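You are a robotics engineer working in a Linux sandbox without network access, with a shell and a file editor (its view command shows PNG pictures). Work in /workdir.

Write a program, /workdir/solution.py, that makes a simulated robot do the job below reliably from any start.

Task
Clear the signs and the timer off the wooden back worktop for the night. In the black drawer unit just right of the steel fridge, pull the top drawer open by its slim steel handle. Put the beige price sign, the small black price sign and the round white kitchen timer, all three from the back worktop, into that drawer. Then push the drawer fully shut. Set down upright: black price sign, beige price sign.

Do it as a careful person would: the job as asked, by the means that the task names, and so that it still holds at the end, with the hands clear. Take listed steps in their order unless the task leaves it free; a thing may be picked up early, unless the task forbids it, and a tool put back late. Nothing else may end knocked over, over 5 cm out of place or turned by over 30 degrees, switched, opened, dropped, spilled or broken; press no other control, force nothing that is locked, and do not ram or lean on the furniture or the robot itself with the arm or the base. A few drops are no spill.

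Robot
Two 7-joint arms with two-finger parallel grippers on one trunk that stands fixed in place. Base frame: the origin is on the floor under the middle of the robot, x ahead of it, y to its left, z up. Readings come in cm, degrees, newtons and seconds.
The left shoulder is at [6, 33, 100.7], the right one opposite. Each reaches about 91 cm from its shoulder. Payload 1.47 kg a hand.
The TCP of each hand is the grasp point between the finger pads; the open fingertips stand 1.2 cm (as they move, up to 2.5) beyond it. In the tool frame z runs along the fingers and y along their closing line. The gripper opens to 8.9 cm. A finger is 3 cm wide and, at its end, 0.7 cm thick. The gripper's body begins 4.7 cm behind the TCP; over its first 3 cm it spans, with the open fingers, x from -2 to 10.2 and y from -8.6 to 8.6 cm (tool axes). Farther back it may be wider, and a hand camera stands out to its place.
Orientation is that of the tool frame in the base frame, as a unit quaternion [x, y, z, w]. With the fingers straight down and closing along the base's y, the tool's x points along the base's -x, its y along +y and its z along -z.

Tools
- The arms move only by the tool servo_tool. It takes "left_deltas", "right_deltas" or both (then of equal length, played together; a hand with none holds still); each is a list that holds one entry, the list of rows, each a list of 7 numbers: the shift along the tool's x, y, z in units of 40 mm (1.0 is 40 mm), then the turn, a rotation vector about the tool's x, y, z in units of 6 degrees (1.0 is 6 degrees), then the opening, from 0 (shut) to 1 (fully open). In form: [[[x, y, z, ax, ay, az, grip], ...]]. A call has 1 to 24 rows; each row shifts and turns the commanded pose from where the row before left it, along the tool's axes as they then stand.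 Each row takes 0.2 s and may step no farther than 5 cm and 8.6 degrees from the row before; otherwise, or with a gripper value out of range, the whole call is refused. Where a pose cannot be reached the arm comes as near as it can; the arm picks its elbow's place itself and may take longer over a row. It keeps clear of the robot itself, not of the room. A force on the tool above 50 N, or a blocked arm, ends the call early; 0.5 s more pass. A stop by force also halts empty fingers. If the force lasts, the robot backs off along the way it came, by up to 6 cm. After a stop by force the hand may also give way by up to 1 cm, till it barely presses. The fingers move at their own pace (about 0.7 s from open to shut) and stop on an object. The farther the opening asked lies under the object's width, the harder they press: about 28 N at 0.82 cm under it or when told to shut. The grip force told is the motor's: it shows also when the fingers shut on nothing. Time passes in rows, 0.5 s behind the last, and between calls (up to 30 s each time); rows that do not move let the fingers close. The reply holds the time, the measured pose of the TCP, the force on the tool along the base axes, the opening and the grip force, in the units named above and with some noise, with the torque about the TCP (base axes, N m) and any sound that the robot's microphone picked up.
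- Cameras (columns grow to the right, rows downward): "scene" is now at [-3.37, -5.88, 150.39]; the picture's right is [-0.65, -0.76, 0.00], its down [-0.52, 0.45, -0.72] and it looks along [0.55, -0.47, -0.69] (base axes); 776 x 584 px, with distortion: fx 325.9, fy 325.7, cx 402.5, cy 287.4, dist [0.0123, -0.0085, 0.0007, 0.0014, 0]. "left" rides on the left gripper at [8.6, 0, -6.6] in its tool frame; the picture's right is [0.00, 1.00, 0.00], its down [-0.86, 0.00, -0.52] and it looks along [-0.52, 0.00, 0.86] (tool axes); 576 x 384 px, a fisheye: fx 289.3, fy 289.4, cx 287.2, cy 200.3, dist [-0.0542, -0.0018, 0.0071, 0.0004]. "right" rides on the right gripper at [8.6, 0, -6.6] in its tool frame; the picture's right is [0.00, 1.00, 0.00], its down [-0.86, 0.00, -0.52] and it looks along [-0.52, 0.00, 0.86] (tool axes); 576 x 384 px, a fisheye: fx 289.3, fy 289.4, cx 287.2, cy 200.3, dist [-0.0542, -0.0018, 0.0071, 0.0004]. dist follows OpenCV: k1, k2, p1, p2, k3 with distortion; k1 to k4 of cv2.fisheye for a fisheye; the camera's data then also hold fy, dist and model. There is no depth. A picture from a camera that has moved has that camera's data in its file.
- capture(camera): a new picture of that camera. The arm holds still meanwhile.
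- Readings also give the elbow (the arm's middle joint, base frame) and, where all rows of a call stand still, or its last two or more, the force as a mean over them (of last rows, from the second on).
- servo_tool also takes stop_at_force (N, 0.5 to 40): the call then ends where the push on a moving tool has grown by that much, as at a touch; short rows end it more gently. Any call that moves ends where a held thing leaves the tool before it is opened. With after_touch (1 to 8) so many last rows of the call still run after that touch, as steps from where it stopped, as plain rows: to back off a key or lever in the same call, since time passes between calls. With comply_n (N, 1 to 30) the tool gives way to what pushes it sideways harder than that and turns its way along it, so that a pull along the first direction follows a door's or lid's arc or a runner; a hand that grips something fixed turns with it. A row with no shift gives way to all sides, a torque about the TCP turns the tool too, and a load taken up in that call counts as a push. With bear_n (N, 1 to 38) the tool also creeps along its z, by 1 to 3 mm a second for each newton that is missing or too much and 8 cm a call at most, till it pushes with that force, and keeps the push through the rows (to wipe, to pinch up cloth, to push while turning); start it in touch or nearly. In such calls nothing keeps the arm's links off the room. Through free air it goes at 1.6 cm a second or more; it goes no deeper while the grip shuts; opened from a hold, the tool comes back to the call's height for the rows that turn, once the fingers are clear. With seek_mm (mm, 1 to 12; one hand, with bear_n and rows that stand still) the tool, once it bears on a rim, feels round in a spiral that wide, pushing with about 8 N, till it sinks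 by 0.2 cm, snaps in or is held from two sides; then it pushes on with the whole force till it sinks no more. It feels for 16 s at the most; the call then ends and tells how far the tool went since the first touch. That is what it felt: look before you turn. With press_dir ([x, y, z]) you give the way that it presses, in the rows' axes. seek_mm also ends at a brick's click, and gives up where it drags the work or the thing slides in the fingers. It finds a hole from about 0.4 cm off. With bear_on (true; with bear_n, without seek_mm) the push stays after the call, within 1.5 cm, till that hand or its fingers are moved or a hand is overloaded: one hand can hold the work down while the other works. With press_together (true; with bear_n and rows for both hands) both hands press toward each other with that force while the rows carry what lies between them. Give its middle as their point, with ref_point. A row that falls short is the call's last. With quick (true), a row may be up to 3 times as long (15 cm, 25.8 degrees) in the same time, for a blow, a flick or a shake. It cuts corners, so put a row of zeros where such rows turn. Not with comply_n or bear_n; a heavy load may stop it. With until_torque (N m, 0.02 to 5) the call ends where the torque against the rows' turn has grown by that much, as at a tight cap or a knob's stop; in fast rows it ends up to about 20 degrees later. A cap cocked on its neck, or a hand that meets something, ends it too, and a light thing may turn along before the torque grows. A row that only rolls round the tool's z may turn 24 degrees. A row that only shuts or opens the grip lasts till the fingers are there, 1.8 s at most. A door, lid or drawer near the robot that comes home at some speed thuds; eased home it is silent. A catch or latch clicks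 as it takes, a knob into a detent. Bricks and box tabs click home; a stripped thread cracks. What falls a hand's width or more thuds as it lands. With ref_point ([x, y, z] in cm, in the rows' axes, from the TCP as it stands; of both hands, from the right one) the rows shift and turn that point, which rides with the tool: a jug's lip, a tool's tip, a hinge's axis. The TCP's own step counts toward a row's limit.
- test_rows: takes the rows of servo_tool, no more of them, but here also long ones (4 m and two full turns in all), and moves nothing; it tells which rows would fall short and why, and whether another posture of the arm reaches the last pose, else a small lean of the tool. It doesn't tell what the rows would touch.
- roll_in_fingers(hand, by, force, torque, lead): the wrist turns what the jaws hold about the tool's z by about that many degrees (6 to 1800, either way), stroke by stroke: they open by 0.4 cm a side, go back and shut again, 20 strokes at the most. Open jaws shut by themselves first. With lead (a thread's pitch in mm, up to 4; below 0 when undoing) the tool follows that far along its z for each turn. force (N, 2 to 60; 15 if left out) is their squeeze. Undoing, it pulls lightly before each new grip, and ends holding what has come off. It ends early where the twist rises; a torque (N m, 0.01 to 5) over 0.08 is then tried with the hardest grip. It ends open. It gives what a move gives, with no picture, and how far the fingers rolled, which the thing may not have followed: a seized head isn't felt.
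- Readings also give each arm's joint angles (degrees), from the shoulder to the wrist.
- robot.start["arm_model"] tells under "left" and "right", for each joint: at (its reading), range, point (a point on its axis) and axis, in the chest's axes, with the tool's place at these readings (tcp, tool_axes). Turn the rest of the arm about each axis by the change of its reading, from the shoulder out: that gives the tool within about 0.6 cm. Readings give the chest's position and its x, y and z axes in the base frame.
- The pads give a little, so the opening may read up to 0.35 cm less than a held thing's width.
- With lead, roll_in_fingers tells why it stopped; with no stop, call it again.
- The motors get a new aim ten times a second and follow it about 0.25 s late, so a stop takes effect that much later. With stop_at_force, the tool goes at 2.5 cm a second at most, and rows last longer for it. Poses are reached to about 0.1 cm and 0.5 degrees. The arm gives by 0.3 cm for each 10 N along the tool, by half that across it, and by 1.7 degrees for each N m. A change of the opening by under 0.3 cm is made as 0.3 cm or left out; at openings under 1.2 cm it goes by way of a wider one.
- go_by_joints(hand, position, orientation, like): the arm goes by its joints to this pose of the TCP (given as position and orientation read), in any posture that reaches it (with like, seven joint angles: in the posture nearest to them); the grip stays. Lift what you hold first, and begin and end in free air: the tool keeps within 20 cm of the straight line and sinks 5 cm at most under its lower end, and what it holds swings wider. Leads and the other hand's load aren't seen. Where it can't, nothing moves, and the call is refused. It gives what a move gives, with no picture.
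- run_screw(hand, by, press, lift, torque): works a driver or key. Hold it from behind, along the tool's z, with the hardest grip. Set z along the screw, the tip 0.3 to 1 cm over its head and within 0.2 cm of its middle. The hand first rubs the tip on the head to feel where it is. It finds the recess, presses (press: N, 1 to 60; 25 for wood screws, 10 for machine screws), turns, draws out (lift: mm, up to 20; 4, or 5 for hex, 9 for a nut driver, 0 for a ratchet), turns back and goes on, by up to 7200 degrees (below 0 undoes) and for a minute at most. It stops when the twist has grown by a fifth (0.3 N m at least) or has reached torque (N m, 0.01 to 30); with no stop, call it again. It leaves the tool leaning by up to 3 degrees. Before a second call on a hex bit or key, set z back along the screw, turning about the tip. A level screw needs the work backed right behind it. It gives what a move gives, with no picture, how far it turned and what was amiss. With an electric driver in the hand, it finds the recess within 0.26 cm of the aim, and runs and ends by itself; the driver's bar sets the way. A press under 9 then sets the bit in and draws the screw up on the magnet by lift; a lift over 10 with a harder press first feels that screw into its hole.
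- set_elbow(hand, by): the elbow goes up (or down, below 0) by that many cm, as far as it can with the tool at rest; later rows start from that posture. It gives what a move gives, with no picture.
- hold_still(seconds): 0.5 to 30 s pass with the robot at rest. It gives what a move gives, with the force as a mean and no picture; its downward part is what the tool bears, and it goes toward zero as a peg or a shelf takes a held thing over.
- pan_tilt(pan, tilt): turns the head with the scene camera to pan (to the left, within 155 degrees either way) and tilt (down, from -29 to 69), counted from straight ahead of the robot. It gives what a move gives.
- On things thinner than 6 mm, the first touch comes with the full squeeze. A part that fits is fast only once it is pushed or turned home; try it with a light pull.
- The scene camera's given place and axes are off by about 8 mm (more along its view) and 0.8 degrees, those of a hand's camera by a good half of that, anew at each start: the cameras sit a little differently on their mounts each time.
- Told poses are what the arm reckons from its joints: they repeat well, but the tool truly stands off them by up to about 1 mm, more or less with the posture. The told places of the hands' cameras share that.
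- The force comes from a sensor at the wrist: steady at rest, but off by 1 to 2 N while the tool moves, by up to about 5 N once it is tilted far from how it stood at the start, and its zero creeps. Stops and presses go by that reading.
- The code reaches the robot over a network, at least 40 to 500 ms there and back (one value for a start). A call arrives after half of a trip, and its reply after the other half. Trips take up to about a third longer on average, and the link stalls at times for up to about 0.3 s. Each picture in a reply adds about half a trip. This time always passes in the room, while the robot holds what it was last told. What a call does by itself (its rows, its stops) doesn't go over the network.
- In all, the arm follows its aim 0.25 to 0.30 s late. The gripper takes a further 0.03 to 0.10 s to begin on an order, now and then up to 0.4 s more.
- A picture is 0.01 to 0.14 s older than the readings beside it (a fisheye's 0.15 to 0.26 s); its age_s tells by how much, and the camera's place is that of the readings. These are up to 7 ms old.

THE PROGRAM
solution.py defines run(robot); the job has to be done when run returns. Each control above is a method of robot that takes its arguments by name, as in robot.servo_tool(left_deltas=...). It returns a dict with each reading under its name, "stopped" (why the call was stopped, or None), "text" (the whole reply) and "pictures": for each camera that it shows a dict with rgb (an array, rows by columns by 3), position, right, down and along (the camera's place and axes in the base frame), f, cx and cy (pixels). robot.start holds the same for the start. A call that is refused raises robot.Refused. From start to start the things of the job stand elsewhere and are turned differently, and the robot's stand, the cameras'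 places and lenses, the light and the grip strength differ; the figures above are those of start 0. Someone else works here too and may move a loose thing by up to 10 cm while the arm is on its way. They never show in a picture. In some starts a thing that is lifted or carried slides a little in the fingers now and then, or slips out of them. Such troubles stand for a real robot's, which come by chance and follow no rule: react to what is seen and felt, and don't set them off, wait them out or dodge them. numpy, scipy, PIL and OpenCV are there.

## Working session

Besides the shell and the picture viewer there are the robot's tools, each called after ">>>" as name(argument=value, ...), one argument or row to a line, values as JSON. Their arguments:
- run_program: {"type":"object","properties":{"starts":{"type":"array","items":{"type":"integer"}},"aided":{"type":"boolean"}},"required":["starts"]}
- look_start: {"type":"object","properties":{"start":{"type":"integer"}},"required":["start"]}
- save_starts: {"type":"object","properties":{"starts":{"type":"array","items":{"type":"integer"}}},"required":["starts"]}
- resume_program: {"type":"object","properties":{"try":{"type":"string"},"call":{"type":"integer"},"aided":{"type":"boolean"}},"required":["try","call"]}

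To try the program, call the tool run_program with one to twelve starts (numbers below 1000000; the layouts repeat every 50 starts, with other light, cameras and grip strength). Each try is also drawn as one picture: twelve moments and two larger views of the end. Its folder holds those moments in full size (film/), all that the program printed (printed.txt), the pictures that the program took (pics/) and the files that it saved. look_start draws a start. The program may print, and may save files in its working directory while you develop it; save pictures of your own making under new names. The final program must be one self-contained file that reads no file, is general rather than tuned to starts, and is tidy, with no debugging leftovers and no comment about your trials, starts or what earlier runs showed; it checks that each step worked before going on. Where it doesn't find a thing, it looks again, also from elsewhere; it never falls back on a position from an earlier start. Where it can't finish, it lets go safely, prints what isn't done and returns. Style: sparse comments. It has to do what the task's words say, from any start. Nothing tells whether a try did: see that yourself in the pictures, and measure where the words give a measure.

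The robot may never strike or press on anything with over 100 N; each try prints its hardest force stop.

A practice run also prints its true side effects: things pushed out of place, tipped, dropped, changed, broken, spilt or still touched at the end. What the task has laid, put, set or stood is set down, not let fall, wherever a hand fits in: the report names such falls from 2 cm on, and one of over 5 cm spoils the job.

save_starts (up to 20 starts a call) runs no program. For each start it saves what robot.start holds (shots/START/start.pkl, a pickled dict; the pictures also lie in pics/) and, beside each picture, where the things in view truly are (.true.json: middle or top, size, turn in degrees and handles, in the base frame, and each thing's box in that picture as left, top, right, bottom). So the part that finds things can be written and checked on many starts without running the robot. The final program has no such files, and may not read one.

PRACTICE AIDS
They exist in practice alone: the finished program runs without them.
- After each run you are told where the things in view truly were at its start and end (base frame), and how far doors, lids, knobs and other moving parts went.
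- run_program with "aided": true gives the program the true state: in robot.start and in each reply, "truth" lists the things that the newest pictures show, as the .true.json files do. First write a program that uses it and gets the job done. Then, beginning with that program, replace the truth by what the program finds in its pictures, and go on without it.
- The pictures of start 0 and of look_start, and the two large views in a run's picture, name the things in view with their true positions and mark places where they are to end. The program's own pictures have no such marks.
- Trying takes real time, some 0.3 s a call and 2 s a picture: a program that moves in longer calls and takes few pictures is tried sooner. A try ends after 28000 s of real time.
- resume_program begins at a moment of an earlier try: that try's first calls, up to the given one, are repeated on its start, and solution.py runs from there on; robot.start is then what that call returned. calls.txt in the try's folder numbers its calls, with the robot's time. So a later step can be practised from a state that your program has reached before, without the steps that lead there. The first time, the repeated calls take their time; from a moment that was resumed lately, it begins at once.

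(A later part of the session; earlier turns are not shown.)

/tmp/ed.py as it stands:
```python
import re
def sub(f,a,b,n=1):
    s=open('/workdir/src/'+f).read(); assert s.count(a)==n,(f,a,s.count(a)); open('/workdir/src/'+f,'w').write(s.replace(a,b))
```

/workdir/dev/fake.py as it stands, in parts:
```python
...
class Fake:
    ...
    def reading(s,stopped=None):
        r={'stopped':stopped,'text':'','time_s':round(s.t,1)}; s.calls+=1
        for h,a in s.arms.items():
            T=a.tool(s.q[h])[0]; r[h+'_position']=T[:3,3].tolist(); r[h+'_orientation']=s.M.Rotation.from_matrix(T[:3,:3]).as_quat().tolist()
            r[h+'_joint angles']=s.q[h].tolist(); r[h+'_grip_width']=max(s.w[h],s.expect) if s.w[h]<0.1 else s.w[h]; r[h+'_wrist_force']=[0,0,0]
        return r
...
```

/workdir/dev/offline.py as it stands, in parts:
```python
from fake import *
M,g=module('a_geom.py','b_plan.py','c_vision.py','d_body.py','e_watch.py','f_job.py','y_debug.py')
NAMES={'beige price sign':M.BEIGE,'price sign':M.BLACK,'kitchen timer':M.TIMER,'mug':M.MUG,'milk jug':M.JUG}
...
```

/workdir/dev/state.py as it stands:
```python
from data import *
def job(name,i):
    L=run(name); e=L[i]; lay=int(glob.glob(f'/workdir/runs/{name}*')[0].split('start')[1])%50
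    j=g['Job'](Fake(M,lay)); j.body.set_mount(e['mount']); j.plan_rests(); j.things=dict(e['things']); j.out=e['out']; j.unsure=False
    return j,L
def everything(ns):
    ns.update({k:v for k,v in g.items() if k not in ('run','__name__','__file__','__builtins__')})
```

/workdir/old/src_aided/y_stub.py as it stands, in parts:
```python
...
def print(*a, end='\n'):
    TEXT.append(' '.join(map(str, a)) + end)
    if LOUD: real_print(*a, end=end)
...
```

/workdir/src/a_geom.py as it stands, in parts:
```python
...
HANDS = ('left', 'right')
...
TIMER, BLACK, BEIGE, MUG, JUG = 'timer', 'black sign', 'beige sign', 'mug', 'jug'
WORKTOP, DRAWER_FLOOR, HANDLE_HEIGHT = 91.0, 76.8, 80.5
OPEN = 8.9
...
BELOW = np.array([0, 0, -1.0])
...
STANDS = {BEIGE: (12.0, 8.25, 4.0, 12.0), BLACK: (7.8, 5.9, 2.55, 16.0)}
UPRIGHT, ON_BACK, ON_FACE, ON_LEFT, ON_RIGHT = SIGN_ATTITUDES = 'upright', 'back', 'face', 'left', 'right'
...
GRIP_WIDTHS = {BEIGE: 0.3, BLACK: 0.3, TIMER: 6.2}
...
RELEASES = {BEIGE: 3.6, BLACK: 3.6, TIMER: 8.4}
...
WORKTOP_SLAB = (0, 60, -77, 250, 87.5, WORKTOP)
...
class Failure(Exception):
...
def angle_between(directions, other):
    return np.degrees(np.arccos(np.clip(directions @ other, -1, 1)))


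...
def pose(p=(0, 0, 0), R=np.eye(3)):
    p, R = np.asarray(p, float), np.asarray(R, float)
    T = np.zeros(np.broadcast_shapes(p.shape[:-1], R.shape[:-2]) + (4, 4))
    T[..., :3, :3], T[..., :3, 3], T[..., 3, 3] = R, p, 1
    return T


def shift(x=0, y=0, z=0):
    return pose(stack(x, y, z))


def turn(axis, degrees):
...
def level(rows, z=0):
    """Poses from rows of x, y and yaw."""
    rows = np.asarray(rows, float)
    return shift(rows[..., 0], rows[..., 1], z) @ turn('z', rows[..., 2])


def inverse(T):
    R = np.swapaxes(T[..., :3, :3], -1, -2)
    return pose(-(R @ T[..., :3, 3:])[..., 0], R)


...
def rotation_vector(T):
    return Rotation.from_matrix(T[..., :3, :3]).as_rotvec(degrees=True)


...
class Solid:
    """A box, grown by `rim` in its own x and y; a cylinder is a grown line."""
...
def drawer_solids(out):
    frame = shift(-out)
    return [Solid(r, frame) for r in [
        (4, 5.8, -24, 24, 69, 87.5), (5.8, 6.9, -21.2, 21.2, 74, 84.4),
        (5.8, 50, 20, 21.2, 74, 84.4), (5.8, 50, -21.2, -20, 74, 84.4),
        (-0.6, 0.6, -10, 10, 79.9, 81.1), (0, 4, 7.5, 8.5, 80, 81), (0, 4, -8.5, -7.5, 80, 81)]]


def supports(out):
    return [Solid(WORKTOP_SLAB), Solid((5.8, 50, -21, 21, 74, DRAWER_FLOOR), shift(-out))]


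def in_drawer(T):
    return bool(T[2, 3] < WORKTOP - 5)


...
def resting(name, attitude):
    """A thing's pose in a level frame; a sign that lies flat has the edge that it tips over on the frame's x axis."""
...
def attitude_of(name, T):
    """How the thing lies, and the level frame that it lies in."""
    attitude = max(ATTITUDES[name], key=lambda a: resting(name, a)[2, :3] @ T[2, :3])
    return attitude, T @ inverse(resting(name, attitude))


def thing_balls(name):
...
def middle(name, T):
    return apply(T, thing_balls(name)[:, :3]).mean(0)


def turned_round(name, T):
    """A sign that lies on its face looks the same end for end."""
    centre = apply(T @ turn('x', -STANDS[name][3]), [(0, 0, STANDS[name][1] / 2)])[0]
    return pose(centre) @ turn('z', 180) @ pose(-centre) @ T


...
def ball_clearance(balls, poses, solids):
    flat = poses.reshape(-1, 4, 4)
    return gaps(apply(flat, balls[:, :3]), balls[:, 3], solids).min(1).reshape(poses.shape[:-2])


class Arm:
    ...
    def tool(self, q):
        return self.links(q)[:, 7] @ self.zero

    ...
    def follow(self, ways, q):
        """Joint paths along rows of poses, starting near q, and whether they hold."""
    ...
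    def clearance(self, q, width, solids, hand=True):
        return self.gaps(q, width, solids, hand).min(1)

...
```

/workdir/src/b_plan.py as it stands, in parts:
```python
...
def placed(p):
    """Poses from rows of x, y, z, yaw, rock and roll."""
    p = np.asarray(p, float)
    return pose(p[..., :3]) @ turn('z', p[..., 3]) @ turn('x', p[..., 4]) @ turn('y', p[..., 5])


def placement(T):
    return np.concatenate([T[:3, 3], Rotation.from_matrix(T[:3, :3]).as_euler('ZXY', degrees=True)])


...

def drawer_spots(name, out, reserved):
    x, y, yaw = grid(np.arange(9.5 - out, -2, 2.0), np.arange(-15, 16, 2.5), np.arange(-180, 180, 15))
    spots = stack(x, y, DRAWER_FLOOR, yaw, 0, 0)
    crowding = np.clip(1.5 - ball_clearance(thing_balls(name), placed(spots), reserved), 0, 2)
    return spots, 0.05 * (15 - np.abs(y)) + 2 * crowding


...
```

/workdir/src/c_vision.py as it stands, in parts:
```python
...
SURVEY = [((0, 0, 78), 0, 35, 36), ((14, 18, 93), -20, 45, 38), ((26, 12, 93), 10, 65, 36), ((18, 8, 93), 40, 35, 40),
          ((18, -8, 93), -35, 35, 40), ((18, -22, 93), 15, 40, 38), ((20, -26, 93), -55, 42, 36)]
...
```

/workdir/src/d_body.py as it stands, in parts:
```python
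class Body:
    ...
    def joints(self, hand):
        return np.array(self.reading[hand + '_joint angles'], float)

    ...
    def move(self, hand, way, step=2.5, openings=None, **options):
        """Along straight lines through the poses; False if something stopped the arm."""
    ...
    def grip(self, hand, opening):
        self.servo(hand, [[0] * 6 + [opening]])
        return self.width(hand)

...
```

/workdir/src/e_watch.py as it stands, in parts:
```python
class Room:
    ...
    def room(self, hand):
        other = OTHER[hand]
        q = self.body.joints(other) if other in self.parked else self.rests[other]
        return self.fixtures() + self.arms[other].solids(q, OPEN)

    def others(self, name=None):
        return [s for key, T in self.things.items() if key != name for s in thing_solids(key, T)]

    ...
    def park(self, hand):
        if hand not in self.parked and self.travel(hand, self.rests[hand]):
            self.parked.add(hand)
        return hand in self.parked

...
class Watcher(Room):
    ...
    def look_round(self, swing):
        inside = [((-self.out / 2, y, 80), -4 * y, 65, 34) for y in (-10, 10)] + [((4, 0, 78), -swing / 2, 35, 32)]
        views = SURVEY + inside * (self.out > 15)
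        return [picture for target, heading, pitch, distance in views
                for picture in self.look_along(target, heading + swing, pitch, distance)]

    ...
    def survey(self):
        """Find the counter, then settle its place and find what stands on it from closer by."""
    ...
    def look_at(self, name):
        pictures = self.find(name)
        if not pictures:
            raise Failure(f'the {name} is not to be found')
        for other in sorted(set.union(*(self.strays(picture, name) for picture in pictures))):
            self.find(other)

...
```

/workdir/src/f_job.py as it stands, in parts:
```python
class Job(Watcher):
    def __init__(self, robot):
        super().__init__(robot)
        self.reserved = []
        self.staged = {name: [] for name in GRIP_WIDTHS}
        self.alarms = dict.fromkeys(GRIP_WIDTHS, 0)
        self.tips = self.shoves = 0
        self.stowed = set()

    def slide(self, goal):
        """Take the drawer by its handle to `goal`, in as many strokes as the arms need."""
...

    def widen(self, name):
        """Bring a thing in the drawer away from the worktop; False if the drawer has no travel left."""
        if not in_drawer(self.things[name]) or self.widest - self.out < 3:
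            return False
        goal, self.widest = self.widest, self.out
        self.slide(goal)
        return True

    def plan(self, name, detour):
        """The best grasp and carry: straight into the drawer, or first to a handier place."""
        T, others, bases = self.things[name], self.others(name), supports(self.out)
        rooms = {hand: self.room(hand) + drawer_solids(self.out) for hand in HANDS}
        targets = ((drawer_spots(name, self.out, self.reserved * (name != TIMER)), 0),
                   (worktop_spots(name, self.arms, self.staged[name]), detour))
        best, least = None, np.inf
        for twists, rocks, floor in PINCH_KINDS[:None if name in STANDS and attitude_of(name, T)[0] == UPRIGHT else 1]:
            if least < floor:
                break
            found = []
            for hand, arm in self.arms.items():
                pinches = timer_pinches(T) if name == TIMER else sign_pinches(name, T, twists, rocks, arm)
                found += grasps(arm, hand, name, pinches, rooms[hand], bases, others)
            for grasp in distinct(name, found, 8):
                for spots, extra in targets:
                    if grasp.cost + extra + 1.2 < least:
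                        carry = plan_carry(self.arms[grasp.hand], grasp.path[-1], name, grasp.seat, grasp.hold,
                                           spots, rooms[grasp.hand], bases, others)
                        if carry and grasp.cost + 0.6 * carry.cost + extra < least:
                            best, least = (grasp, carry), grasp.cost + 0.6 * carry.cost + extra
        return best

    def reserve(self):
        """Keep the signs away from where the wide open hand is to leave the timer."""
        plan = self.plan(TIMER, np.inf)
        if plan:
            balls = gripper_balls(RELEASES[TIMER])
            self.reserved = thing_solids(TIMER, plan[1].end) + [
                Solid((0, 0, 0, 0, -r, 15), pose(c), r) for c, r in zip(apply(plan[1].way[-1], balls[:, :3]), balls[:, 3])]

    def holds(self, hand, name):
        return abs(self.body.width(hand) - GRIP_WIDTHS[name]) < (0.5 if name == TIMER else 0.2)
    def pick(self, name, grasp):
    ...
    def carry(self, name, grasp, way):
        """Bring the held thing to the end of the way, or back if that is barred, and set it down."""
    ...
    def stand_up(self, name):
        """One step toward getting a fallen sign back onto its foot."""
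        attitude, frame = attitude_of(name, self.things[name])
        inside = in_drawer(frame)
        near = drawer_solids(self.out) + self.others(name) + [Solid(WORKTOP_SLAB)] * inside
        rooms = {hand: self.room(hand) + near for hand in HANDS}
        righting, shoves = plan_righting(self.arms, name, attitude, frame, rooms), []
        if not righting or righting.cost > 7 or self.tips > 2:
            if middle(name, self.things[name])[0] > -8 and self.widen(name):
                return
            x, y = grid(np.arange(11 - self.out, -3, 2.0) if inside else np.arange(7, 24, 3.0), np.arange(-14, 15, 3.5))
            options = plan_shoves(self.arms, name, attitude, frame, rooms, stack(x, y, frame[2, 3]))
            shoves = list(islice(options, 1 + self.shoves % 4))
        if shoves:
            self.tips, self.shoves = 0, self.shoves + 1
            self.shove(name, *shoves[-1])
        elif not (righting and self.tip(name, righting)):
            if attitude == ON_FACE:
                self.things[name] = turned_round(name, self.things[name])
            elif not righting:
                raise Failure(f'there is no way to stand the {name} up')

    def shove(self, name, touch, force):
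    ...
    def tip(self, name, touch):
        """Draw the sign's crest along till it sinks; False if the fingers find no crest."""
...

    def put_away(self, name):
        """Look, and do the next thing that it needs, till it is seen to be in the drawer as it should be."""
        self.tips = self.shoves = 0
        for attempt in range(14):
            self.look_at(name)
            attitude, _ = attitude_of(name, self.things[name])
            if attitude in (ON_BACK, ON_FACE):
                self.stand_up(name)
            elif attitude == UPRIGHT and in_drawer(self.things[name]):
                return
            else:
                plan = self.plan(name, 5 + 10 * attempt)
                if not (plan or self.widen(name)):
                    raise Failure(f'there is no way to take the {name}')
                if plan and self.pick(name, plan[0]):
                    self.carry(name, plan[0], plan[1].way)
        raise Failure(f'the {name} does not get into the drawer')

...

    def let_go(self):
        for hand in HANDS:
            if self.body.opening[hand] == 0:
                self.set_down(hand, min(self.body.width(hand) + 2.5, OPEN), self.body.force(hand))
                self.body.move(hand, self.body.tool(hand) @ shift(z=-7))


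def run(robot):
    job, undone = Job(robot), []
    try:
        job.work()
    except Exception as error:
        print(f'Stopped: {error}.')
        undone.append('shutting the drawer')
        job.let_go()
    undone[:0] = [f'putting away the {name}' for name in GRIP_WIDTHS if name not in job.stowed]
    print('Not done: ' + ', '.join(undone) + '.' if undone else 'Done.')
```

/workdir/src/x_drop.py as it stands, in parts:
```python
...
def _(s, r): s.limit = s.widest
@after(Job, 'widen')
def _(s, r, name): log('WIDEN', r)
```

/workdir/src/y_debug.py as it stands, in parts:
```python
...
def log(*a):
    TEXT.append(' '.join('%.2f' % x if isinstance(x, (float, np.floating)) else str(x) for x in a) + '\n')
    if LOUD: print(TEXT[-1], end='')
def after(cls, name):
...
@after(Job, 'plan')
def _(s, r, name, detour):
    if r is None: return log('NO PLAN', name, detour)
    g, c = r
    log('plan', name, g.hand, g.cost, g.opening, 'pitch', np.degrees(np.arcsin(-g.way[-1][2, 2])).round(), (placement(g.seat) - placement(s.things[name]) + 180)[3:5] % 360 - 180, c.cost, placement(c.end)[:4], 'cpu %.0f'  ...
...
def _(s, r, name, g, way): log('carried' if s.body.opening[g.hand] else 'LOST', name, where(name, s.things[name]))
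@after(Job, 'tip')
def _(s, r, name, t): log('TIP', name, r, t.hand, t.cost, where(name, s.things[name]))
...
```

View /tmp/sheet.png

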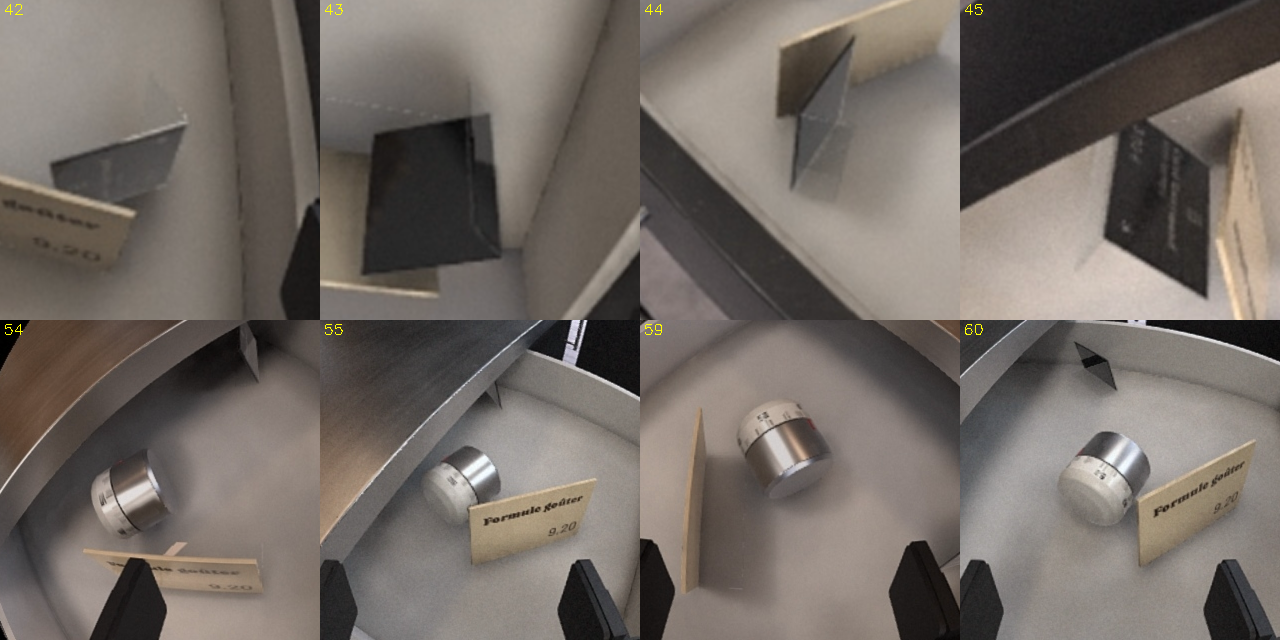

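```bash
cd /tmp; cat > e5.py <<'E'
from ed import sub
sub('e_watch.py',"""        views = SURVEY + inside * (self.out > 15)
""","""        views = SURVEY + inside if self.out > 15 else SURVEY
""")
sub('b_plan.py',"def drawer_spots(name, out, reserved):","def drawer_spots(name, out, avoid):")
sub('b_plan.py',"placed(spots), reserved)","placed(spots), avoid)")
sub('f_job.py',"""    def plan(self, name, detour):""","""    def plan(self, name, detour, avoid=()):""")
sub('f_job.py',"drawer_spots(name, self.out, self.reserved * (name != TIMER))","drawer_spots(name, self.out, avoid)")
s=open('/workdir/src/f_job.py').read()
a=s.index('    def widen'); b=s.index('    def plan(')
s=s[:a]+s[b:]
a=s.index('    def put_away'); b=s.index('    def let_go')
s=s[:a]+'''    def widen(self, name):
        """Bring a thing in the drawer away from the worktop; False if it is far enough or the drawer goes no farther."""
        T = self.things[name]
        if not in_drawer(T) or middle(name, T)[0] < -9 or self.widest - self.out < 3:
            return False
        goal, self.widest = self.widest, self.out
        self.slide(goal)
        return True

    def make_room(self, name):
        """Move a near neighbour to another place in the drawer; False if there is none to move."""
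        zone = Solid((0, 0, 0, 0, -5, 5), pose(middle(name, self.things[name])), 11)
        depths = {other: ball_clearance(thing_balls(other), self.things[other][None], [zone])[0] for other in self.stowed}
        for other in sorted(depths, key=depths.get):
            if depths[other] < 0 and (name, other) not in self.parted:
                self.parted.add((name, other))
                self.look_at(other)
                plan = self.plan(other, np.inf, [zone])
                if plan and self.pick(other, plan[0]):
                    self.carry(other, plan[0], plan[1].way)
                    return True
        return False

    def bring_in(self, name, detour):
        """Take the thing to the drawer or to a handier place; False if no hand can take it."""
        plan = self.plan(name, detour, self.reserved * (name != TIMER))
        if plan and self.pick(name, plan[0]):
            self.carry(name, plan[0], plan[1].way)
        return bool(plan)

    def put_away(self, name):
        """Look, and do the next thing that it needs, till it is seen upright in the drawer; gives the steps taken."""
        self.tips = self.shoves = 0
        for step in range(14):
            self.look_at(name)
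            attitude, _ = attitude_of(name, self.things[name])
            if attitude == UPRIGHT and in_drawer(self.things[name]):
                return step
            tried = self.stand_up(name) if attitude in (ON_BACK, ON_FACE) else self.bring_in(name, 5 + 10 * step)
            if not (tried or self.widen(name) or self.make_room(name)):
                raise Failure(f'no hand gets at the {name}')
        raise Failure(f'the {name} does not come to stand in the drawer')

    def work(self):
        self.survey()
        self.slide(min(self.widest, 29))
        self.reserve()
        todo, rounds = list(STOWING_ORDER), 0
        while todo and rounds < 9:
            name, rounds, steps = todo.pop(0), rounds + 1, 1
            self.stowed.discard(name)
            try:
                steps = self.put_away(name)
                self.stowed.add(name)
            except Failure as failure:
                print(f'Left for now: {failure}.')
            # Work on one thing may have upset or freed the others.
            todo += [other for other in STOWING_ORDER if steps and other != name and other not in todo]
        self.slide(0)
        for hand in HANDS:
            self.park(hand)

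'''+s[b:]
open('/workdir/src/f_job.py','w').write(s)
sub('f_job.py',"""        self.stowed = set()
""","""        self.stowed, self.parted = set(), set()
""")
sub('f_job.py',"""        \"\"\"One step toward getting a fallen sign back onto its foot.\"\"\"""","""        \"\"\"One step toward getting a fallen sign back onto its foot; False if there is none to try.\"\"\"""")
sub('f_job.py',"""            if middle(name, self.things[name])[0] > -8 and self.widen(name):
                return
""","""            if self.widen(name):
                return True
""")
sub('f_job.py',"""        elif not (righting and self.tip(name, righting)):
            if attitude == ON_FACE:
                self.things[name] = turned_round(name, self.things[name])
            elif not righting:
                raise Failure(f'there is no way to stand the {name} up')
""","""        elif not (righting and self.tip(name, righting)) and attitude == ON_FACE:
            self.things[name] = turned_round(name, self.things[name])
            self.turns += 1
        return bool(shoves or righting or attitude == ON_FACE and self.turns % 2)
""")
sub('f_job.py',"self.tips = self.shoves = 0","self.tips = self.shoves = self.turns = 0",2)
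sub('f_job.py',"for name in GRIP_WIDTHS if name not in job.stowed","for name in STOWING_ORDER if name not in job.stowed")
sub('f_job.py',"{name: [] for name in GRIP_WIDTHS}","{name: [] for name in STOWING_ORDER}")
sub('f_job.py',"dict.fromkeys(GRIP_WIDTHS, 0)","dict.fromkeys(STOWING_ORDER, 0)")
sub('a_geom.py',"WORKTOP, DRAWER_FLOOR, HANDLE_HEIGHT =","STOWING_ORDER = (BEIGE, BLACK, TIMER)\nWORKTOP, DRAWER_FLOOR, HANDLE_HEIGHT =")
sub('y_debug.py',"def _(s, r, name, detour):","def _(s, r, name, detour, *a):")
sub('y_debug.py',"@after(Job, 'tip')","""@after(Job, 'widen')
def _(s, r, name):
    if r: log('WIDEN', name)
@after(Job, 'make_room')
def _(s, r, name): log('ROOM', name, r)
@after(Job, 'tip')""")
E
python3 e5.py; cd /workdir; cat > /tmp/a.py <<'E'
import sys; sys.path.insert(0,'/workdir/dev')
from state import *
everything(globals())
rng=np.random.default_rng(int(sys.argv[1]))
for rn in sys.argv[2:]:
    j,L=job(rn,20); j.things={k:v for k,v in j.things.items() if k in (MUG,JUG)}; j.out=min(29,j.widest)
    for name in (BLACK,BLACK,BLACK,BEIGE,TIMER,TIMER):
        while 1:
            F=level((rng.uniform(9-j.out,-3),rng.uniform(-17,17),rng.uniform(-180,180)),76.8); T=F@resting(name,ON_LEFT if name==TIMER or rng.random()<.5 else ON_RIGHT)
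            if ball_clearance(thing_balls(name),T[None],drawer_solids(j.out)+[Solid(WORKTOP_SLAB)])[0]>0: break
        j.things[name]=T; t=time.time(); p=j.plan(name,5); del j.things[name]
        print(rn[-2:],name,middle(name,T)[:2],placement(F)[3].round(),p and (p[0].hand,round(float(p[0].cost),1),round(angle_between(p[0].way[-1][:3,2],BELOW)),round(float(p[1].cost),1),placement(p[1].end)[:3].round().tolist(),round(angle_between(p[1].way[-1][:3,2],BELOW))),round(time.time()-t),flush=True)
E
export OMP_NUM_THREADS=1 OPENBLAS_NUM_THREADS=1; python3 /tmp/a.py 1 030_start63 030_start67 030_start73 > /tmp/o1.txt 2>&1 & python3 /tmp/a.py 2 030_start66 030_start71 029_start68 > /tmp/o2.txt 2>&1; wait; cat /tmp/o1.txt /tmp/o2.txt
```

```text
63 black sign [-11.9  12.8] -128.0 ('right', 2.5, 40, 3.6, [-12.0, 5.0, 77.0], 52) 4
63 black sign [-14.6  -5.2] 118.0 ('right', 2.3, 15, 3.1, [6.0, 9.0, 91.0], 76) 6
63 black sign [-11.8 -13.8] 91.0 ('right', 2.6, 27, 10.2, [-6.0, -15.0, 77.0], 64) 4
63 beige sign [-14.1  13.4] -71.0 ('left', 1.9, 28, 1.8, [-18.0, 10.0, 77.0], 63) 2
63 timer [-16.8  -0.3] -107.0 ('left', 5.9, 36, 2.8, [-12.0, 12.0, 77.0], 60) 3
63 timer [-16.1  11.6] -79.0 ('left', 4.7, 22, 5.5, [4.0, 1.0, 91.0], 80) 3
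67 black sign [-14.3  15.8] 166.0 ('left', 5.9, 15, 4.7, [6.0, 1.0, 91.0], 76) 5
67 black sign [-11.1 -10.1] -122.0 ('right', 2.5, 15, 3.3, [7.0, 1.0, 91.0], 76) 6
67 black sign [-10.3 -10.6] 44.0 ('left', 2.3, 15, 2.5, [6.0, 1.0, 91.0], 76) 3
67 beige sign [-12.4  12. ] -166.0 ('left', 1.7, 40, 4.3, [-8.0, 12.0, 77.0], 51) 3
67 timer [-5.7  6.3] -86.0 ('left', 7.8, 31, 2.7, [4.0, 17.0, 91.0], 80) 5
67 timer [-8.8  0.1] 4.0 ('left', 2.6, 30, 2.8, [4.0, 1.0, 91.0], 60) 4
73 black sign [ -8.6 -10.3] 115.0 ('left', 2.9, 27, 2.4, [6.0, 1.0, 91.0], 64) 3
73 black sign [ -6.4 -13. ] 109.0 None 0
73 black sign [-13.   -8.9] -177.0 ('left', 6.3, 15, 9.7, [-11.0, -12.0, 77.0], 76) 2
73 beige sign [-6.4 14.9] -79.0 ('right', 1.8, 15, 4.5, [6.0, 33.0, 91.0], 75) 6
73 timer [-5.2  9.7] 167.0 None 3
73 timer [-13.   -2.5] 142.0 ('right', 2.6, 20, 2.1, [4.0, 1.0, 91.0], 70) 4
66 black sign [-15.7  -9.4] 113.0 ('right', 2.9, 28, 1.9, [6.0, 5.0, 91.0], 64) 5
66 black sign [-7.9  9.5] -112.0 ('left', 5.7, 15, 5.6, [6.0, 5.0, 91.0], 76) 1
66 black sign [-17.9   5.5] 22.0 None 0
66 beige sign [-9.1  5.5] -28.0 ('left', 4.5, 15, 8.4, [7.0, 13.0, 91.0], 75) 1
66 timer [-6.   8.2] -39.0 ('right', 3.8, 41, 3.4, [-14.0, 12.0, 77.0], 50) 7
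66 timer [-6.2 12.2] -65.0 ('left', 5.3, 22, 4.1, [4.0, -3.0, 91.0], 80) 5
71 black sign [-6.1 -2.8] 70.0 ('right', 2.7, 28, 1.9, [-10.0, -12.0, 77.0], 64) 5
71 black sign [-3.   4.5] -34.0 None 0
71 black sign [-7.3 12.4] -22.0 None 0
71 beige sign [-6.3 12.6] -1.0 ('left', 4.3, 15, 5.1, [7.0, -15.0, 91.0], 75) 1
71 timer [-13.6   3.8] -102.0 ('right', 2.8, 22, 1.3, [4.0, 17.0, 91.0], 70) 5
71 timer [-10.6  10.8] 121.0 ('right', 2.6, 20, 1.9, [4.0, -15.0, 91.0], 70) 8
68 black sign [-11.   -8.8] -118.0 ('right', 2.5, 15, 5.5, [6.0, -15.0, 91.0], 76) 5
68 black sign [-11.9 -14.6] -173.0 ('right', 5.2, 15, 4.7, [6.0, 1.0, 91.0], 76) 3
68 black sign [-15.9  -0.8] -4.0 ('left', 2.3, 15, 2.2, [6.0, -15.0, 91.0], 76) 3
68 beige sign [-6.6 -1.9] 167.0 ('right', 5.1, 15, 4.2, [7.0, 33.0, 91.0], 75) 1
68 timer [-5.3  2.7] -165.0 ('right', 7.1, 30, 12.9, [4.0, 1.0, 91.0], 90) 2
68 timer [-14.3  11.5] 102.0 ('left', 2.8, 22, 1.7, [4.0, -15.0, 91.0], 70) 3
```

```bash
cd /workdir; cat > /workdir/src/x_drop.py <<'E'

_put = Job.put_away
def put_away(self, name):
    steps = _put(self, name)
    done = self.__dict__.setdefault('dropped', set())
    if name in done: return steps
    done.add(name); body = self.body
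    rng = np.random.default_rng(int(abs(body.mount[0, 3]) * 1000) + len(done) + 177)
    keep = globals()['drawer_spots']
    aim = np.array([rng.uniform(12 - self.out, -2), rng.uniform(-13, 13), rng.uniform(-180, 180)])
    def spots(*a):
        s, c = keep(*a); return s, 0.25 * np.linalg.norm(s[:, :2] - aim[:2], axis=1) + np.abs((s[:, 3] - aim[2] + 180) % 360 - 180) / 60
    globals()['drawer_spots'] = spots
    plan = self.plan(name, np.inf); globals()['drawer_spots'] = keep
    if not plan or not self.pick(name, plan[0]): log('NO DROP', name); return 1 + _put(self, name)
    grasp, way = plan[0], plan[1].way; hand = grasp.hand; arm = self.arms[hand]
    body.move(hand, way[1:5], step=1.5); body.move(hand, way[5:21], step=1.8)
    U = body.tool(hand) @ inverse(grasp.hold); now = body.tool(hand)
    solids = self.room(hand) + drawer_solids(self.out) + supports(self.out) + self.others(name)
    if name == BEIGE: tries = [(shift(x, 0, -z), turn('x', r)) for x in (5, 2.5, 0) for z in (0,) for r in rng.permutation([-30, 25, 40])]
    else: tries = [(shift(0, 0, -z), turn('y', r * s)) for r in (70, 55) for z in (12, 9, 6) for s in (1, -1)]
    for move, spin in tries:
        F = pose(now[:3, 3], (U if name in STANDS else now)[:3, :3]); T = move @ F @ spin @ inverse(F) @ now
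        mid = F @ spin @ inverse(F) @ now
        n = np.linspace(0, 1, 7)[1:]; w = np.array([now] + [now @ pose(R=Rotation.from_rotvec(k * rotation_vector(inverse(now) @ mid), degrees=True).as_matrix()) for k in n] + [T])
        path, ok = arm.follow(w[None], body.joints(hand)[None])
        if ok[0] and arm.clearance(path[0], 7 if name == TIMER else 4, solids).min() > 0.2 and ball_clearance(thing_balls(name), w @ inverse(grasp.hold), solids).min() > 0.3:
            body.move(hand, [mid, T], step=1); break
    log('DROP', name, placement(body.tool(hand) @ inverse(grasp.hold)), 't', body.reading['time_s'])
    body.grip(hand, RELEASES[name] + 0.3)
    x, y, _, yaw = placement(U)[:4]; self.things[name] = level((x, y, yaw), WORKTOP if x > 0 else DRAWER_FLOOR)
    body.move(hand, shift(z=9) @ body.tool(hand), step=1.5)
    _put(self, name); log('RECOVERED', name, 't', body.reading['time_s']); return 1
Job.put_away = put_away
E
dev/build.sh a_geom.py b_plan.py c_vision.py d_body.py e_watch.py f_job.py y_debug.py x_drop.py; python3 dev/offline.py 3 17 | cut -c1-150; cat > dev/notes.sh <<'E'
for d in runs/$1_*; do echo "== $d"; grep -v "^ sight\|^  press\|^mount\|^picked\|^carried\|^stroke\|^drawer\|^cpu${2:+\\|^plan}" $d/notes.txt | cut -c1-140 | sed 's/ \+/ /g'; done
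E
chmod +x dev/notes.sh
```

```text
1788 /workdir/solution.py
start 3
  plan timer right 2.55 8.90 pitch 60.00 [0. 0.] 5.13 [ -9.5 -10.   76.8 150. ] cpu 2
  plan beige sign right 0.50 4.60 pitch 78.00 [0. 0.] 0.30 [-11.5  12.5  76.8 150. ] cpu 2
  plan black sign right 1.43 4.60 pitch 74.00 [0. 0.] 1.45 [-13.5  -2.5  76.8  30. ] cpu 2
  plan timer right 2.53 8.90 pitch 60.00 [0. 0.] 1.86 [-11.5 -12.5  76.8 105. ] cpu 1
  done 16 s; sim 301 calls 161 short 0 face [0.48, 0.49, 0.52]
start 17
  plan timer left 1.47 8.90 pitch 80.00 [0. 0.] 0.36 [-11.5 -12.5  76.8 165. ] cpu 2
  plan beige sign left 12.32 8.90 pitch 45.00 [ 0. 56.] 2.53 [-13.5   2.5  76.8 120. ] cpu 4
  plan black sign right 1.45 4.60 pitch 74.00 [0. 0.] 0.68 [ -7.5  12.5  76.8 135. ] cpu 2
  plan timer left 1.47 8.90 pitch 80.00 [0. 0.] 0.36 [-11.5 -12.5  76.8 165. ] cpu 1
  done 20 s; sim 421 calls 222 short 0 face [0.42, 0.42, 0.51]
```

>>> run_program(
  starts=[72,74,75,76,77,79],
  aided=true,
)

```text
start 72: the program ran to its end; ended at 1113 s after 477 calls; force stops 0; side effects: tea time sign tipped; timer tipped; timer was dropped, not set down; tea time sign was dropped, not set down; picture: runs/031_start72/film.png
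truly, at the start (base frame, cm): top right back counter drawer middle [65.4, -38.6, 78.8], slid to 3.0 (shut 0.0, open 47.5); kitchen timer middle [63.9, -49.4, 92.7], turned -59.0 degrees; price sign middle [58.6, -21.5, 93.9], turned -126.0 degrees; beige price sign middle [43.1, -48.4, 95.0], turned -144.0 degrees; oven door middle [13.5, -64.4, 122.9], turned to 0.0 degrees (shut 0.0, open 88.0)
truly, at the end (base frame, cm): top right back counter drawer middle [67.6, -40.7, 78.8], slid to 0.0 (shut 0.0, open 47.5)
truly, parts that move: top right back counter drawer slides from 0 (shut) to 475 (open) mm: 30 at the start, -0 to 230.2 on the way, 0 at the end; oven door turns from 0 (shut) to 88 (open) degrees: 0 at the start, 0 to 0 on the way, 0 at the end; dial turns from 0 (shut) to 355 (open) degrees: 0 at the start, 0 to 0.2 on the way, 0.2 at the end; coffee grinder speed dial turns from 0 (shut) to 120 (open) degrees: 0 at the start, 0 to 0 on the way, 0 at the end; right espresso machine steam knob turns from 0 (shut) to 90 (open) degrees: 0 at the start, 0 to 0 on the way, 0 at the end; right espresso machine brew knob turns from 0 (shut) to 60 (open) degrees: 0 at the start, 0 to 0 on the way, 0 at the end; second right back counter drawer slides from 0 (shut) to 475 (open) mm: 0 at the start, 0 to 0 on the way, 0 at the end; third right back counter drawer slides from 0 (shut) to 475 (open) mm: 0 at the start, 0 to 0 on the way, 0 at the end
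Left for now: no hand gets at the beige sign.
Left for now: no hand gets at the beige sign.
Not done: putting away the beige sign.

start 74: the program ran to its end; ended at 747 s after 303 calls; force stops 0; side effects: timer was dropped, not set down; picture: runs/031_start74/film.png
truly, at the start (base frame, cm): top right back counter drawer middle [78.5, 9.0, 78.8], slid to 3.0 (shut 0.0, open 47.5); kitchen timer middle [65.7, -1.4, 92.7], turned -110.0 degrees; price sign middle [82.7, 8.4, 93.9], turned -3.0 degrees; beige price sign middle [75.1, -14.5, 95.0], turned -98.0 degrees; oven door middle [60.1, -46.0, 122.9], turned to 0.0 degrees (shut 0.0, open 88.0); dial middle [65.7, -1.4, 95.8], turned to 0.0 degrees (shut 0.0, open 355.0); mug middle [72.0, 30.3, 95.7], turned -70.0 degrees
truly, at the end (base frame, cm): top right back counter drawer middle [81.5, 9.0, 78.8], slid to 0.0 (shut 0.0, open 47.5); kitchen timer middle [70.7, -1.1, 78.5], turned 140.0 degrees; price sign middle [76.5, 2.3, 79.6], turned -33.0 degrees; beige price sign middle [73.7, 18.1, 80.8], turned -102.0 degrees; oven stop key middle [60.2, -34.3, 153.0], slid to -0.0 (shut 0.0, open 0.2); oven time dial middle [59.1, -34.3, 147.5], turned to 0.0 degrees (shut 0.0, open 180.0); oven start key middle [60.2, -57.7, 153.0], slid to -0.0 (shut 0.0, open 0.2); right espresso machine steam knob middle [65.6, 55.5, 129.2], turned to 0.0 degrees (shut 0.0, open 90.0); oven door middle [60.1, -46.0, 122.9], turned to 0.0 degrees (shut 0.0, open 88.0)
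truly, parts that move: top right back counter drawer slides from 0 (shut) to 475 (open) mm: 30 at the start, -0 to 286.4 on the way, 0 at the end; oven door turns from 0 (shut) to 88 (open) degrees: 0 at the start, 0 to 0 on the way, 0 at the end; dial turns from 0 (shut) to 355 (open) degrees: 0 at the start, 0 to 0 on the way, 0 at the end; coffee grinder speed dial turns from 0 (shut) to 120 (open) degrees: 0 at the start, 0 to 0 on the way, 0 at the end; right espresso machine steam knob turns from 0 (shut) to 90 (open) degrees: 0 at the start, 0 to 0 on the way, 0 at the end; right espresso machine brew knob turns from 0 (shut) to 60 (open) degrees: 0 at the start, 0 to 0 on the way, 0 at the end; oven power switch turns from -9 (shut) to 9 (open) degrees: 9 at the start, 9 to 9 on the way, 9 at the end; second right back counter drawer slides from 0 (shut) to 475 (open) mm: 0 at the start, 0 to 0 on the way, 0 at the end
Done.

start 75: the program ran to its end; ended at 1011 s after 392 calls; force stops 0; side effects: tea time sign was dropped, not set down; picture: runs/031_start75/film.png
truly, at the start (base frame, cm): top right back counter drawer middle [78.5, 9.0, 78.8], slid to 3.0 (shut 0.0, open 47.5); kitchen timer middle [67.9, 12.5, 92.7], turned 81.0 degrees; price sign middle [61.4, 39.2, 93.9], turned 54.0 degrees; beige price sign middle [73.6, 2.7, 95.0], turned 28.0 degrees; dial middle [67.9, 12.5, 95.8], turned to 0.0 degrees (shut 0.0, open 355.0)
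truly, at the end (base frame, cm): top right back counter drawer middle [81.5, 9.0, 78.8], slid to 0.0 (shut 0.0, open 47.5); kitchen timer middle [70.8, 8.2, 78.5], turned 44.0 degrees; price sign middle [86.3, 18.5, 79.6], turned -58.0 degrees; beige price sign middle [78.9, 5.3, 80.8], turned 109.0 degrees; oven stop key middle [60.2, -34.3, 153.0], slid to -0.0 (shut 0.0, open 0.2); oven time dial middle [59.1, -34.3, 147.5], turned to 0.0 degrees (shut 0.0, open 180.0); oven start key middle [60.2, -57.7, 153.0], slid to -0.0 (shut 0.0, open 0.2); right espresso machine steam knob middle [65.6, 55.5, 129.2], turned to 0.0 degrees (shut 0.0, open 90.0); oven door middle [60.1, -46.0, 122.9], turned to 0.0 degrees (shut 0.0, open 88.0)
truly, parts that move: top right back counter drawer slides from 0 (shut) to 475 (open) mm: 30 at the start, -0 to 378.4 on the way, 0 at the end; dial turns from 0 (shut) to 355 (open) degrees: 0 at the start, 0 to 1.6 on the way, 1 at the end; oven door turns from 0 (shut) to 88 (open) degrees: 0 at the start, 0 to 0 on the way, 0 at the end; coffee grinder speed dial turns from 0 (shut) to 120 (open) degrees: 0 at the start, 0 to 0 on the way, 0 at the end; right espresso machine steam knob turns from 0 (shut) to 90 (open) degrees: 0 at the start, 0 to 0 on the way, 0 at the end; oven power switch turns from -9 (shut) to 9 (open) degrees: 9 at the start, 9 to 9 on the way, 9 at the end; second right back counter drawer slides from 0 (shut) to 475 (open) mm: 0 at the start, 0 to 0 on the way, 0 at the end; third right back counter drawer slides from 0 (shut) to 475 (open) mm: 0 at the start, 0 to 0 on the way, 0 at the end
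Done.

start 76: the program ran to its end; ended at 922 s after 370 calls; force stops 0; side effects: timer tipped; price sign was dropped, not set down; timer was dropped, not set down; tea time sign was dropped, not set down; picture: runs/031_start76/film.png
truly, at the start (base frame, cm): top right back counter drawer middle [73.6, 14.0, 78.8], slid to 3.0 (shut 0.0, open 47.5); kitchen timer middle [70.2, -9.7, 92.7], turned 17.0 degrees; price sign middle [76.7, 11.2, 93.9], turned 52.0 degrees; beige price sign middle [79.4, -10.5, 95.0], turned -104.0 degrees; oven door middle [55.1, -41.0, 122.9], turned to 0.0 degrees (shut 0.0, open 88.0); mug middle [67.0, 24.9, 95.7], turned -70.0 degrees; dial middle [70.2, -9.7, 95.8], turned to 0.0 degrees (shut 0.0, open 355.0); milk jug middle [65.0, 37.0, 96.0], turned -90.0 degrees
truly, at the end (base frame, cm): top right back counter drawer middle [76.6, 14.0, 78.8], slid to 0.0 (shut 0.0, open 47.5); kitchen timer middle [76.0, 4.7, 81.2], turned -142.0 degrees; price sign middle [65.0, 18.7, 79.6], turned 126.0 degrees; beige price sign middle [76.1, 19.0, 80.8], turned -81.0 degrees; oven stop key middle [55.2, -29.3, 153.0], slid to -0.0 (shut 0.0, open 0.2); oven time dial middle [54.1, -29.3, 147.5], turned to 0.0 degrees (shut 0.0, open 180.0); oven start key middle [55.2, -52.7, 153.0], slid to -0.0 (shut 0.0, open 0.2); right espresso machine steam knob middle [60.6, 60.5, 129.2], turned to 0.0 degrees (shut 0.0, open 90.0); oven door middle [55.1, -41.0, 122.9], turned to 0.0 degrees (shut 0.0, open 88.0)
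truly, parts that move: top right back counter drawer slides from 0 (shut) to 475 (open) mm: 30 at the start, -0 to 284.7 on the way, 0 at the end; oven door turns from 0 (shut) to 88 (open) degrees: 0 at the start, 0 to 0 on the way, 0 at the end; dial turns from 0 (shut) to 355 (open) degrees: 0 at the start, 0 to 0.2 on the way, 0.2 at the end; right espresso machine steam knob turns from 0 (shut) to 90 (open) degrees: 0 at the start, 0 to 0 on the way, 0 at the end; coffee grinder speed dial turns from 0 (shut) to 120 (open) degrees: 0 at the start, 0 to 0 on the way, 0 at the end; oven power switch turns from -9 (shut) to 9 (open) degrees: 9 at the start, 9 to 9 on the way, 9 at the end; second right back counter drawer slides from 0 (shut) to 475 (open) mm: 0 at the start, 0 to 0 on the way, 0 at the end; third right back counter drawer slides from 0 (shut) to 475 (open) mm: 0 at the start, 0 to 0 on the way, 0 at the end
Done.

start 77: the program ran to its end; ended at 1828 s after 878 calls; force stops 0; side effects: timer tipped; timer was dropped, not set down; price sign was dropped, not set down; tea time sign was dropped, not set down; picture: runs/031_start77/film.png
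truly, at the start (base frame, cm): top right back counter drawer middle [73.5, 9.0, 78.8], slid to 3.0 (shut 0.0, open 47.5); kitchen timer middle [82.4, -20.8, 92.7], turned 135.0 degrees; price sign middle [55.6, -16.1, 93.9], turned 155.0 degrees; beige price sign middle [71.3, -13.0, 95.0], turned -120.0 degrees; oven door middle [55.1, -46.0, 122.9], turned to 0.0 degrees (shut 0.0, open 88.0); mug middle [67.0, 12.7, 95.7], turned -70.0 degrees; milk jug middle [65.0, 24.7, 96.0], turned -90.0 degrees
truly, at the end (base frame, cm): top right back counter drawer middle [76.5, 9.0, 78.8], slid to 0.0 (shut 0.0, open 47.5); kitchen timer middle [63.1, 5.7, 80.0], turned -95.0 degrees; top right back counter drawer inside top [83.1, 9.0, 76.8], turned -90.0 degrees; price sign middle [66.1, -4.8, 79.6], turned 91.0 degrees; beige price sign middle [71.1, 9.7, 80.8], turned -60.0 degrees; oven stop key middle [55.2, -34.3, 153.0], slid to -0.0 (shut 0.0, open 0.2); oven time dial middle [54.1, -34.3, 147.5], turned to 0.0 degrees (shut 0.0, open 180.0); oven start key middle [55.2, -57.7, 153.0], slid to -0.0 (shut 0.0, open 0.2); right espresso machine steam knob middle [60.6, 55.5, 129.2], turned to 0.0 degrees (shut 0.0, open 90.0); oven door middle [55.1, -46.0, 122.9], turned to 0.0 degrees (shut 0.0, open 88.0)
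truly, parts that move: top right back counter drawer slides from 0 (shut) to 475 (open) mm: 30 at the start, -0 to 286 on the way, 0 at the end; oven door turns from 0 (shut) to 88 (open) degrees: 0 at the start, 0 to 0 on the way, 0 at the end; coffee grinder speed dial turns from 0 (shut) to 120 (open) degrees: 0 at the start, 0 to 0 on the way, 0 at the end; dial turns from 0 (shut) to 355 (open) degrees: 0 at the start, 0 to 0.1 on the way, 0 at the end; right espresso machine steam knob turns from 0 (shut) to 90 (open) degrees: 0 at the start, 0 to 0 on the way, 0 at the end; oven power switch turns from -9 (shut) to 9 (open) degrees: 9 at the start, 9 to 9 on the way, 9 at the end; second right back counter drawer slides from 0 (shut) to 475 (open) mm: 0 at the start, 0 to 0 on the way, 0 at the end; third right back counter drawer slides from 0 (shut) to 475 (open) mm: 0 at the start, 0 to 0 on the way, 0 at the end
Left for now: the timer is not to be found.
Not done: putting away the timer.

start 79: the program ran to its end; ended at 988 s after 424 calls; force stops 0; side effects: price sign was dropped, not set down; tea time sign was dropped, not set down; picture: runs/031_start79/film.png
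truly, at the start (base frame, cm): top right back counter drawer middle [73.5, 9.0, 78.8], slid to 3.0 (shut 0.0, open 47.5); kitchen timer middle [76.4, -20.9, 92.7], turned 54.0 degrees; price sign middle [55.7, 20.4, 93.9], turned -101.0 degrees; beige price sign middle [78.1, -3.9, 95.0], turned -19.0 degrees; oven door middle [55.1, -46.0, 122.9], turned to 0.0 degrees (shut 0.0, open 88.0); mug middle [67.0, 26.3, 95.7], turned -70.0 degrees; right espresso machine steam knob middle [60.6, 55.5, 129.2], turned to 0.0 degrees (shut 0.0, open 90.0)
truly, at the end (base frame, cm): top right back counter drawer middle [76.5, 9.0, 78.8], slid to 0.0 (shut 0.0, open 47.5); kitchen timer middle [69.2, 9.1, 78.5], turned 124.0 degrees; price sign middle [73.1, 16.4, 79.6], turned 4.0 degrees; beige price sign middle [73.2, -0.8, 80.8], turned -161.0 degrees; oven stop key middle [55.2, -34.3, 153.0], slid to -0.0 (shut 0.0, open 0.2); oven time dial middle [54.1, -34.3, 147.5], turned to 0.0 degrees (shut 0.0, open 180.0); oven start key middle [55.2, -57.7, 153.0], slid to -0.0 (shut 0.0, open 0.2); right espresso machine steam knob middle [60.6, 55.5, 129.2], turned to 0.0 degrees (shut 0.0, open 90.0); oven door middle [55.1, -46.0, 122.9], turned to 0.0 degrees (shut 0.0, open 88.0)
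truly, parts that move: top right back counter drawer slides from 0 (shut) to 475 (open) mm: 30 at the start, -0 to 288.1 on the way, 0 at the end; oven door turns from 0 (shut) to 88 (open) degrees: 0 at the start, 0 to 0 on the way, 0 at the end; right espresso machine steam knob turns from 0 (shut) to 90 (open) degrees: 0 at the start, 0 to 0 on the way, 0 at the end; right espresso machine brew knob turns from 0 (shut) to 60 (open) degrees: 0 at the start, 0 to 0 on the way, 0 at the end; coffee grinder speed dial turns from 0 (shut) to 120 (open) degrees: 0 at the start, 0 to 0 on the way, 0 at the end; dial turns from 0 (shut) to 355 (open) degrees: 0 at the start, 0 to 1.6 on the way, 0.9 at the end; second right back counter drawer slides from 0 (shut) to 475 (open) mm: 0 at the start, 0 to 0 on the way, 0 at the end; third right back counter drawer slides from 0 (shut) to 475 (open) mm: 0 at the start, 0 to 0 on the way, 0 at the end
Done.
```

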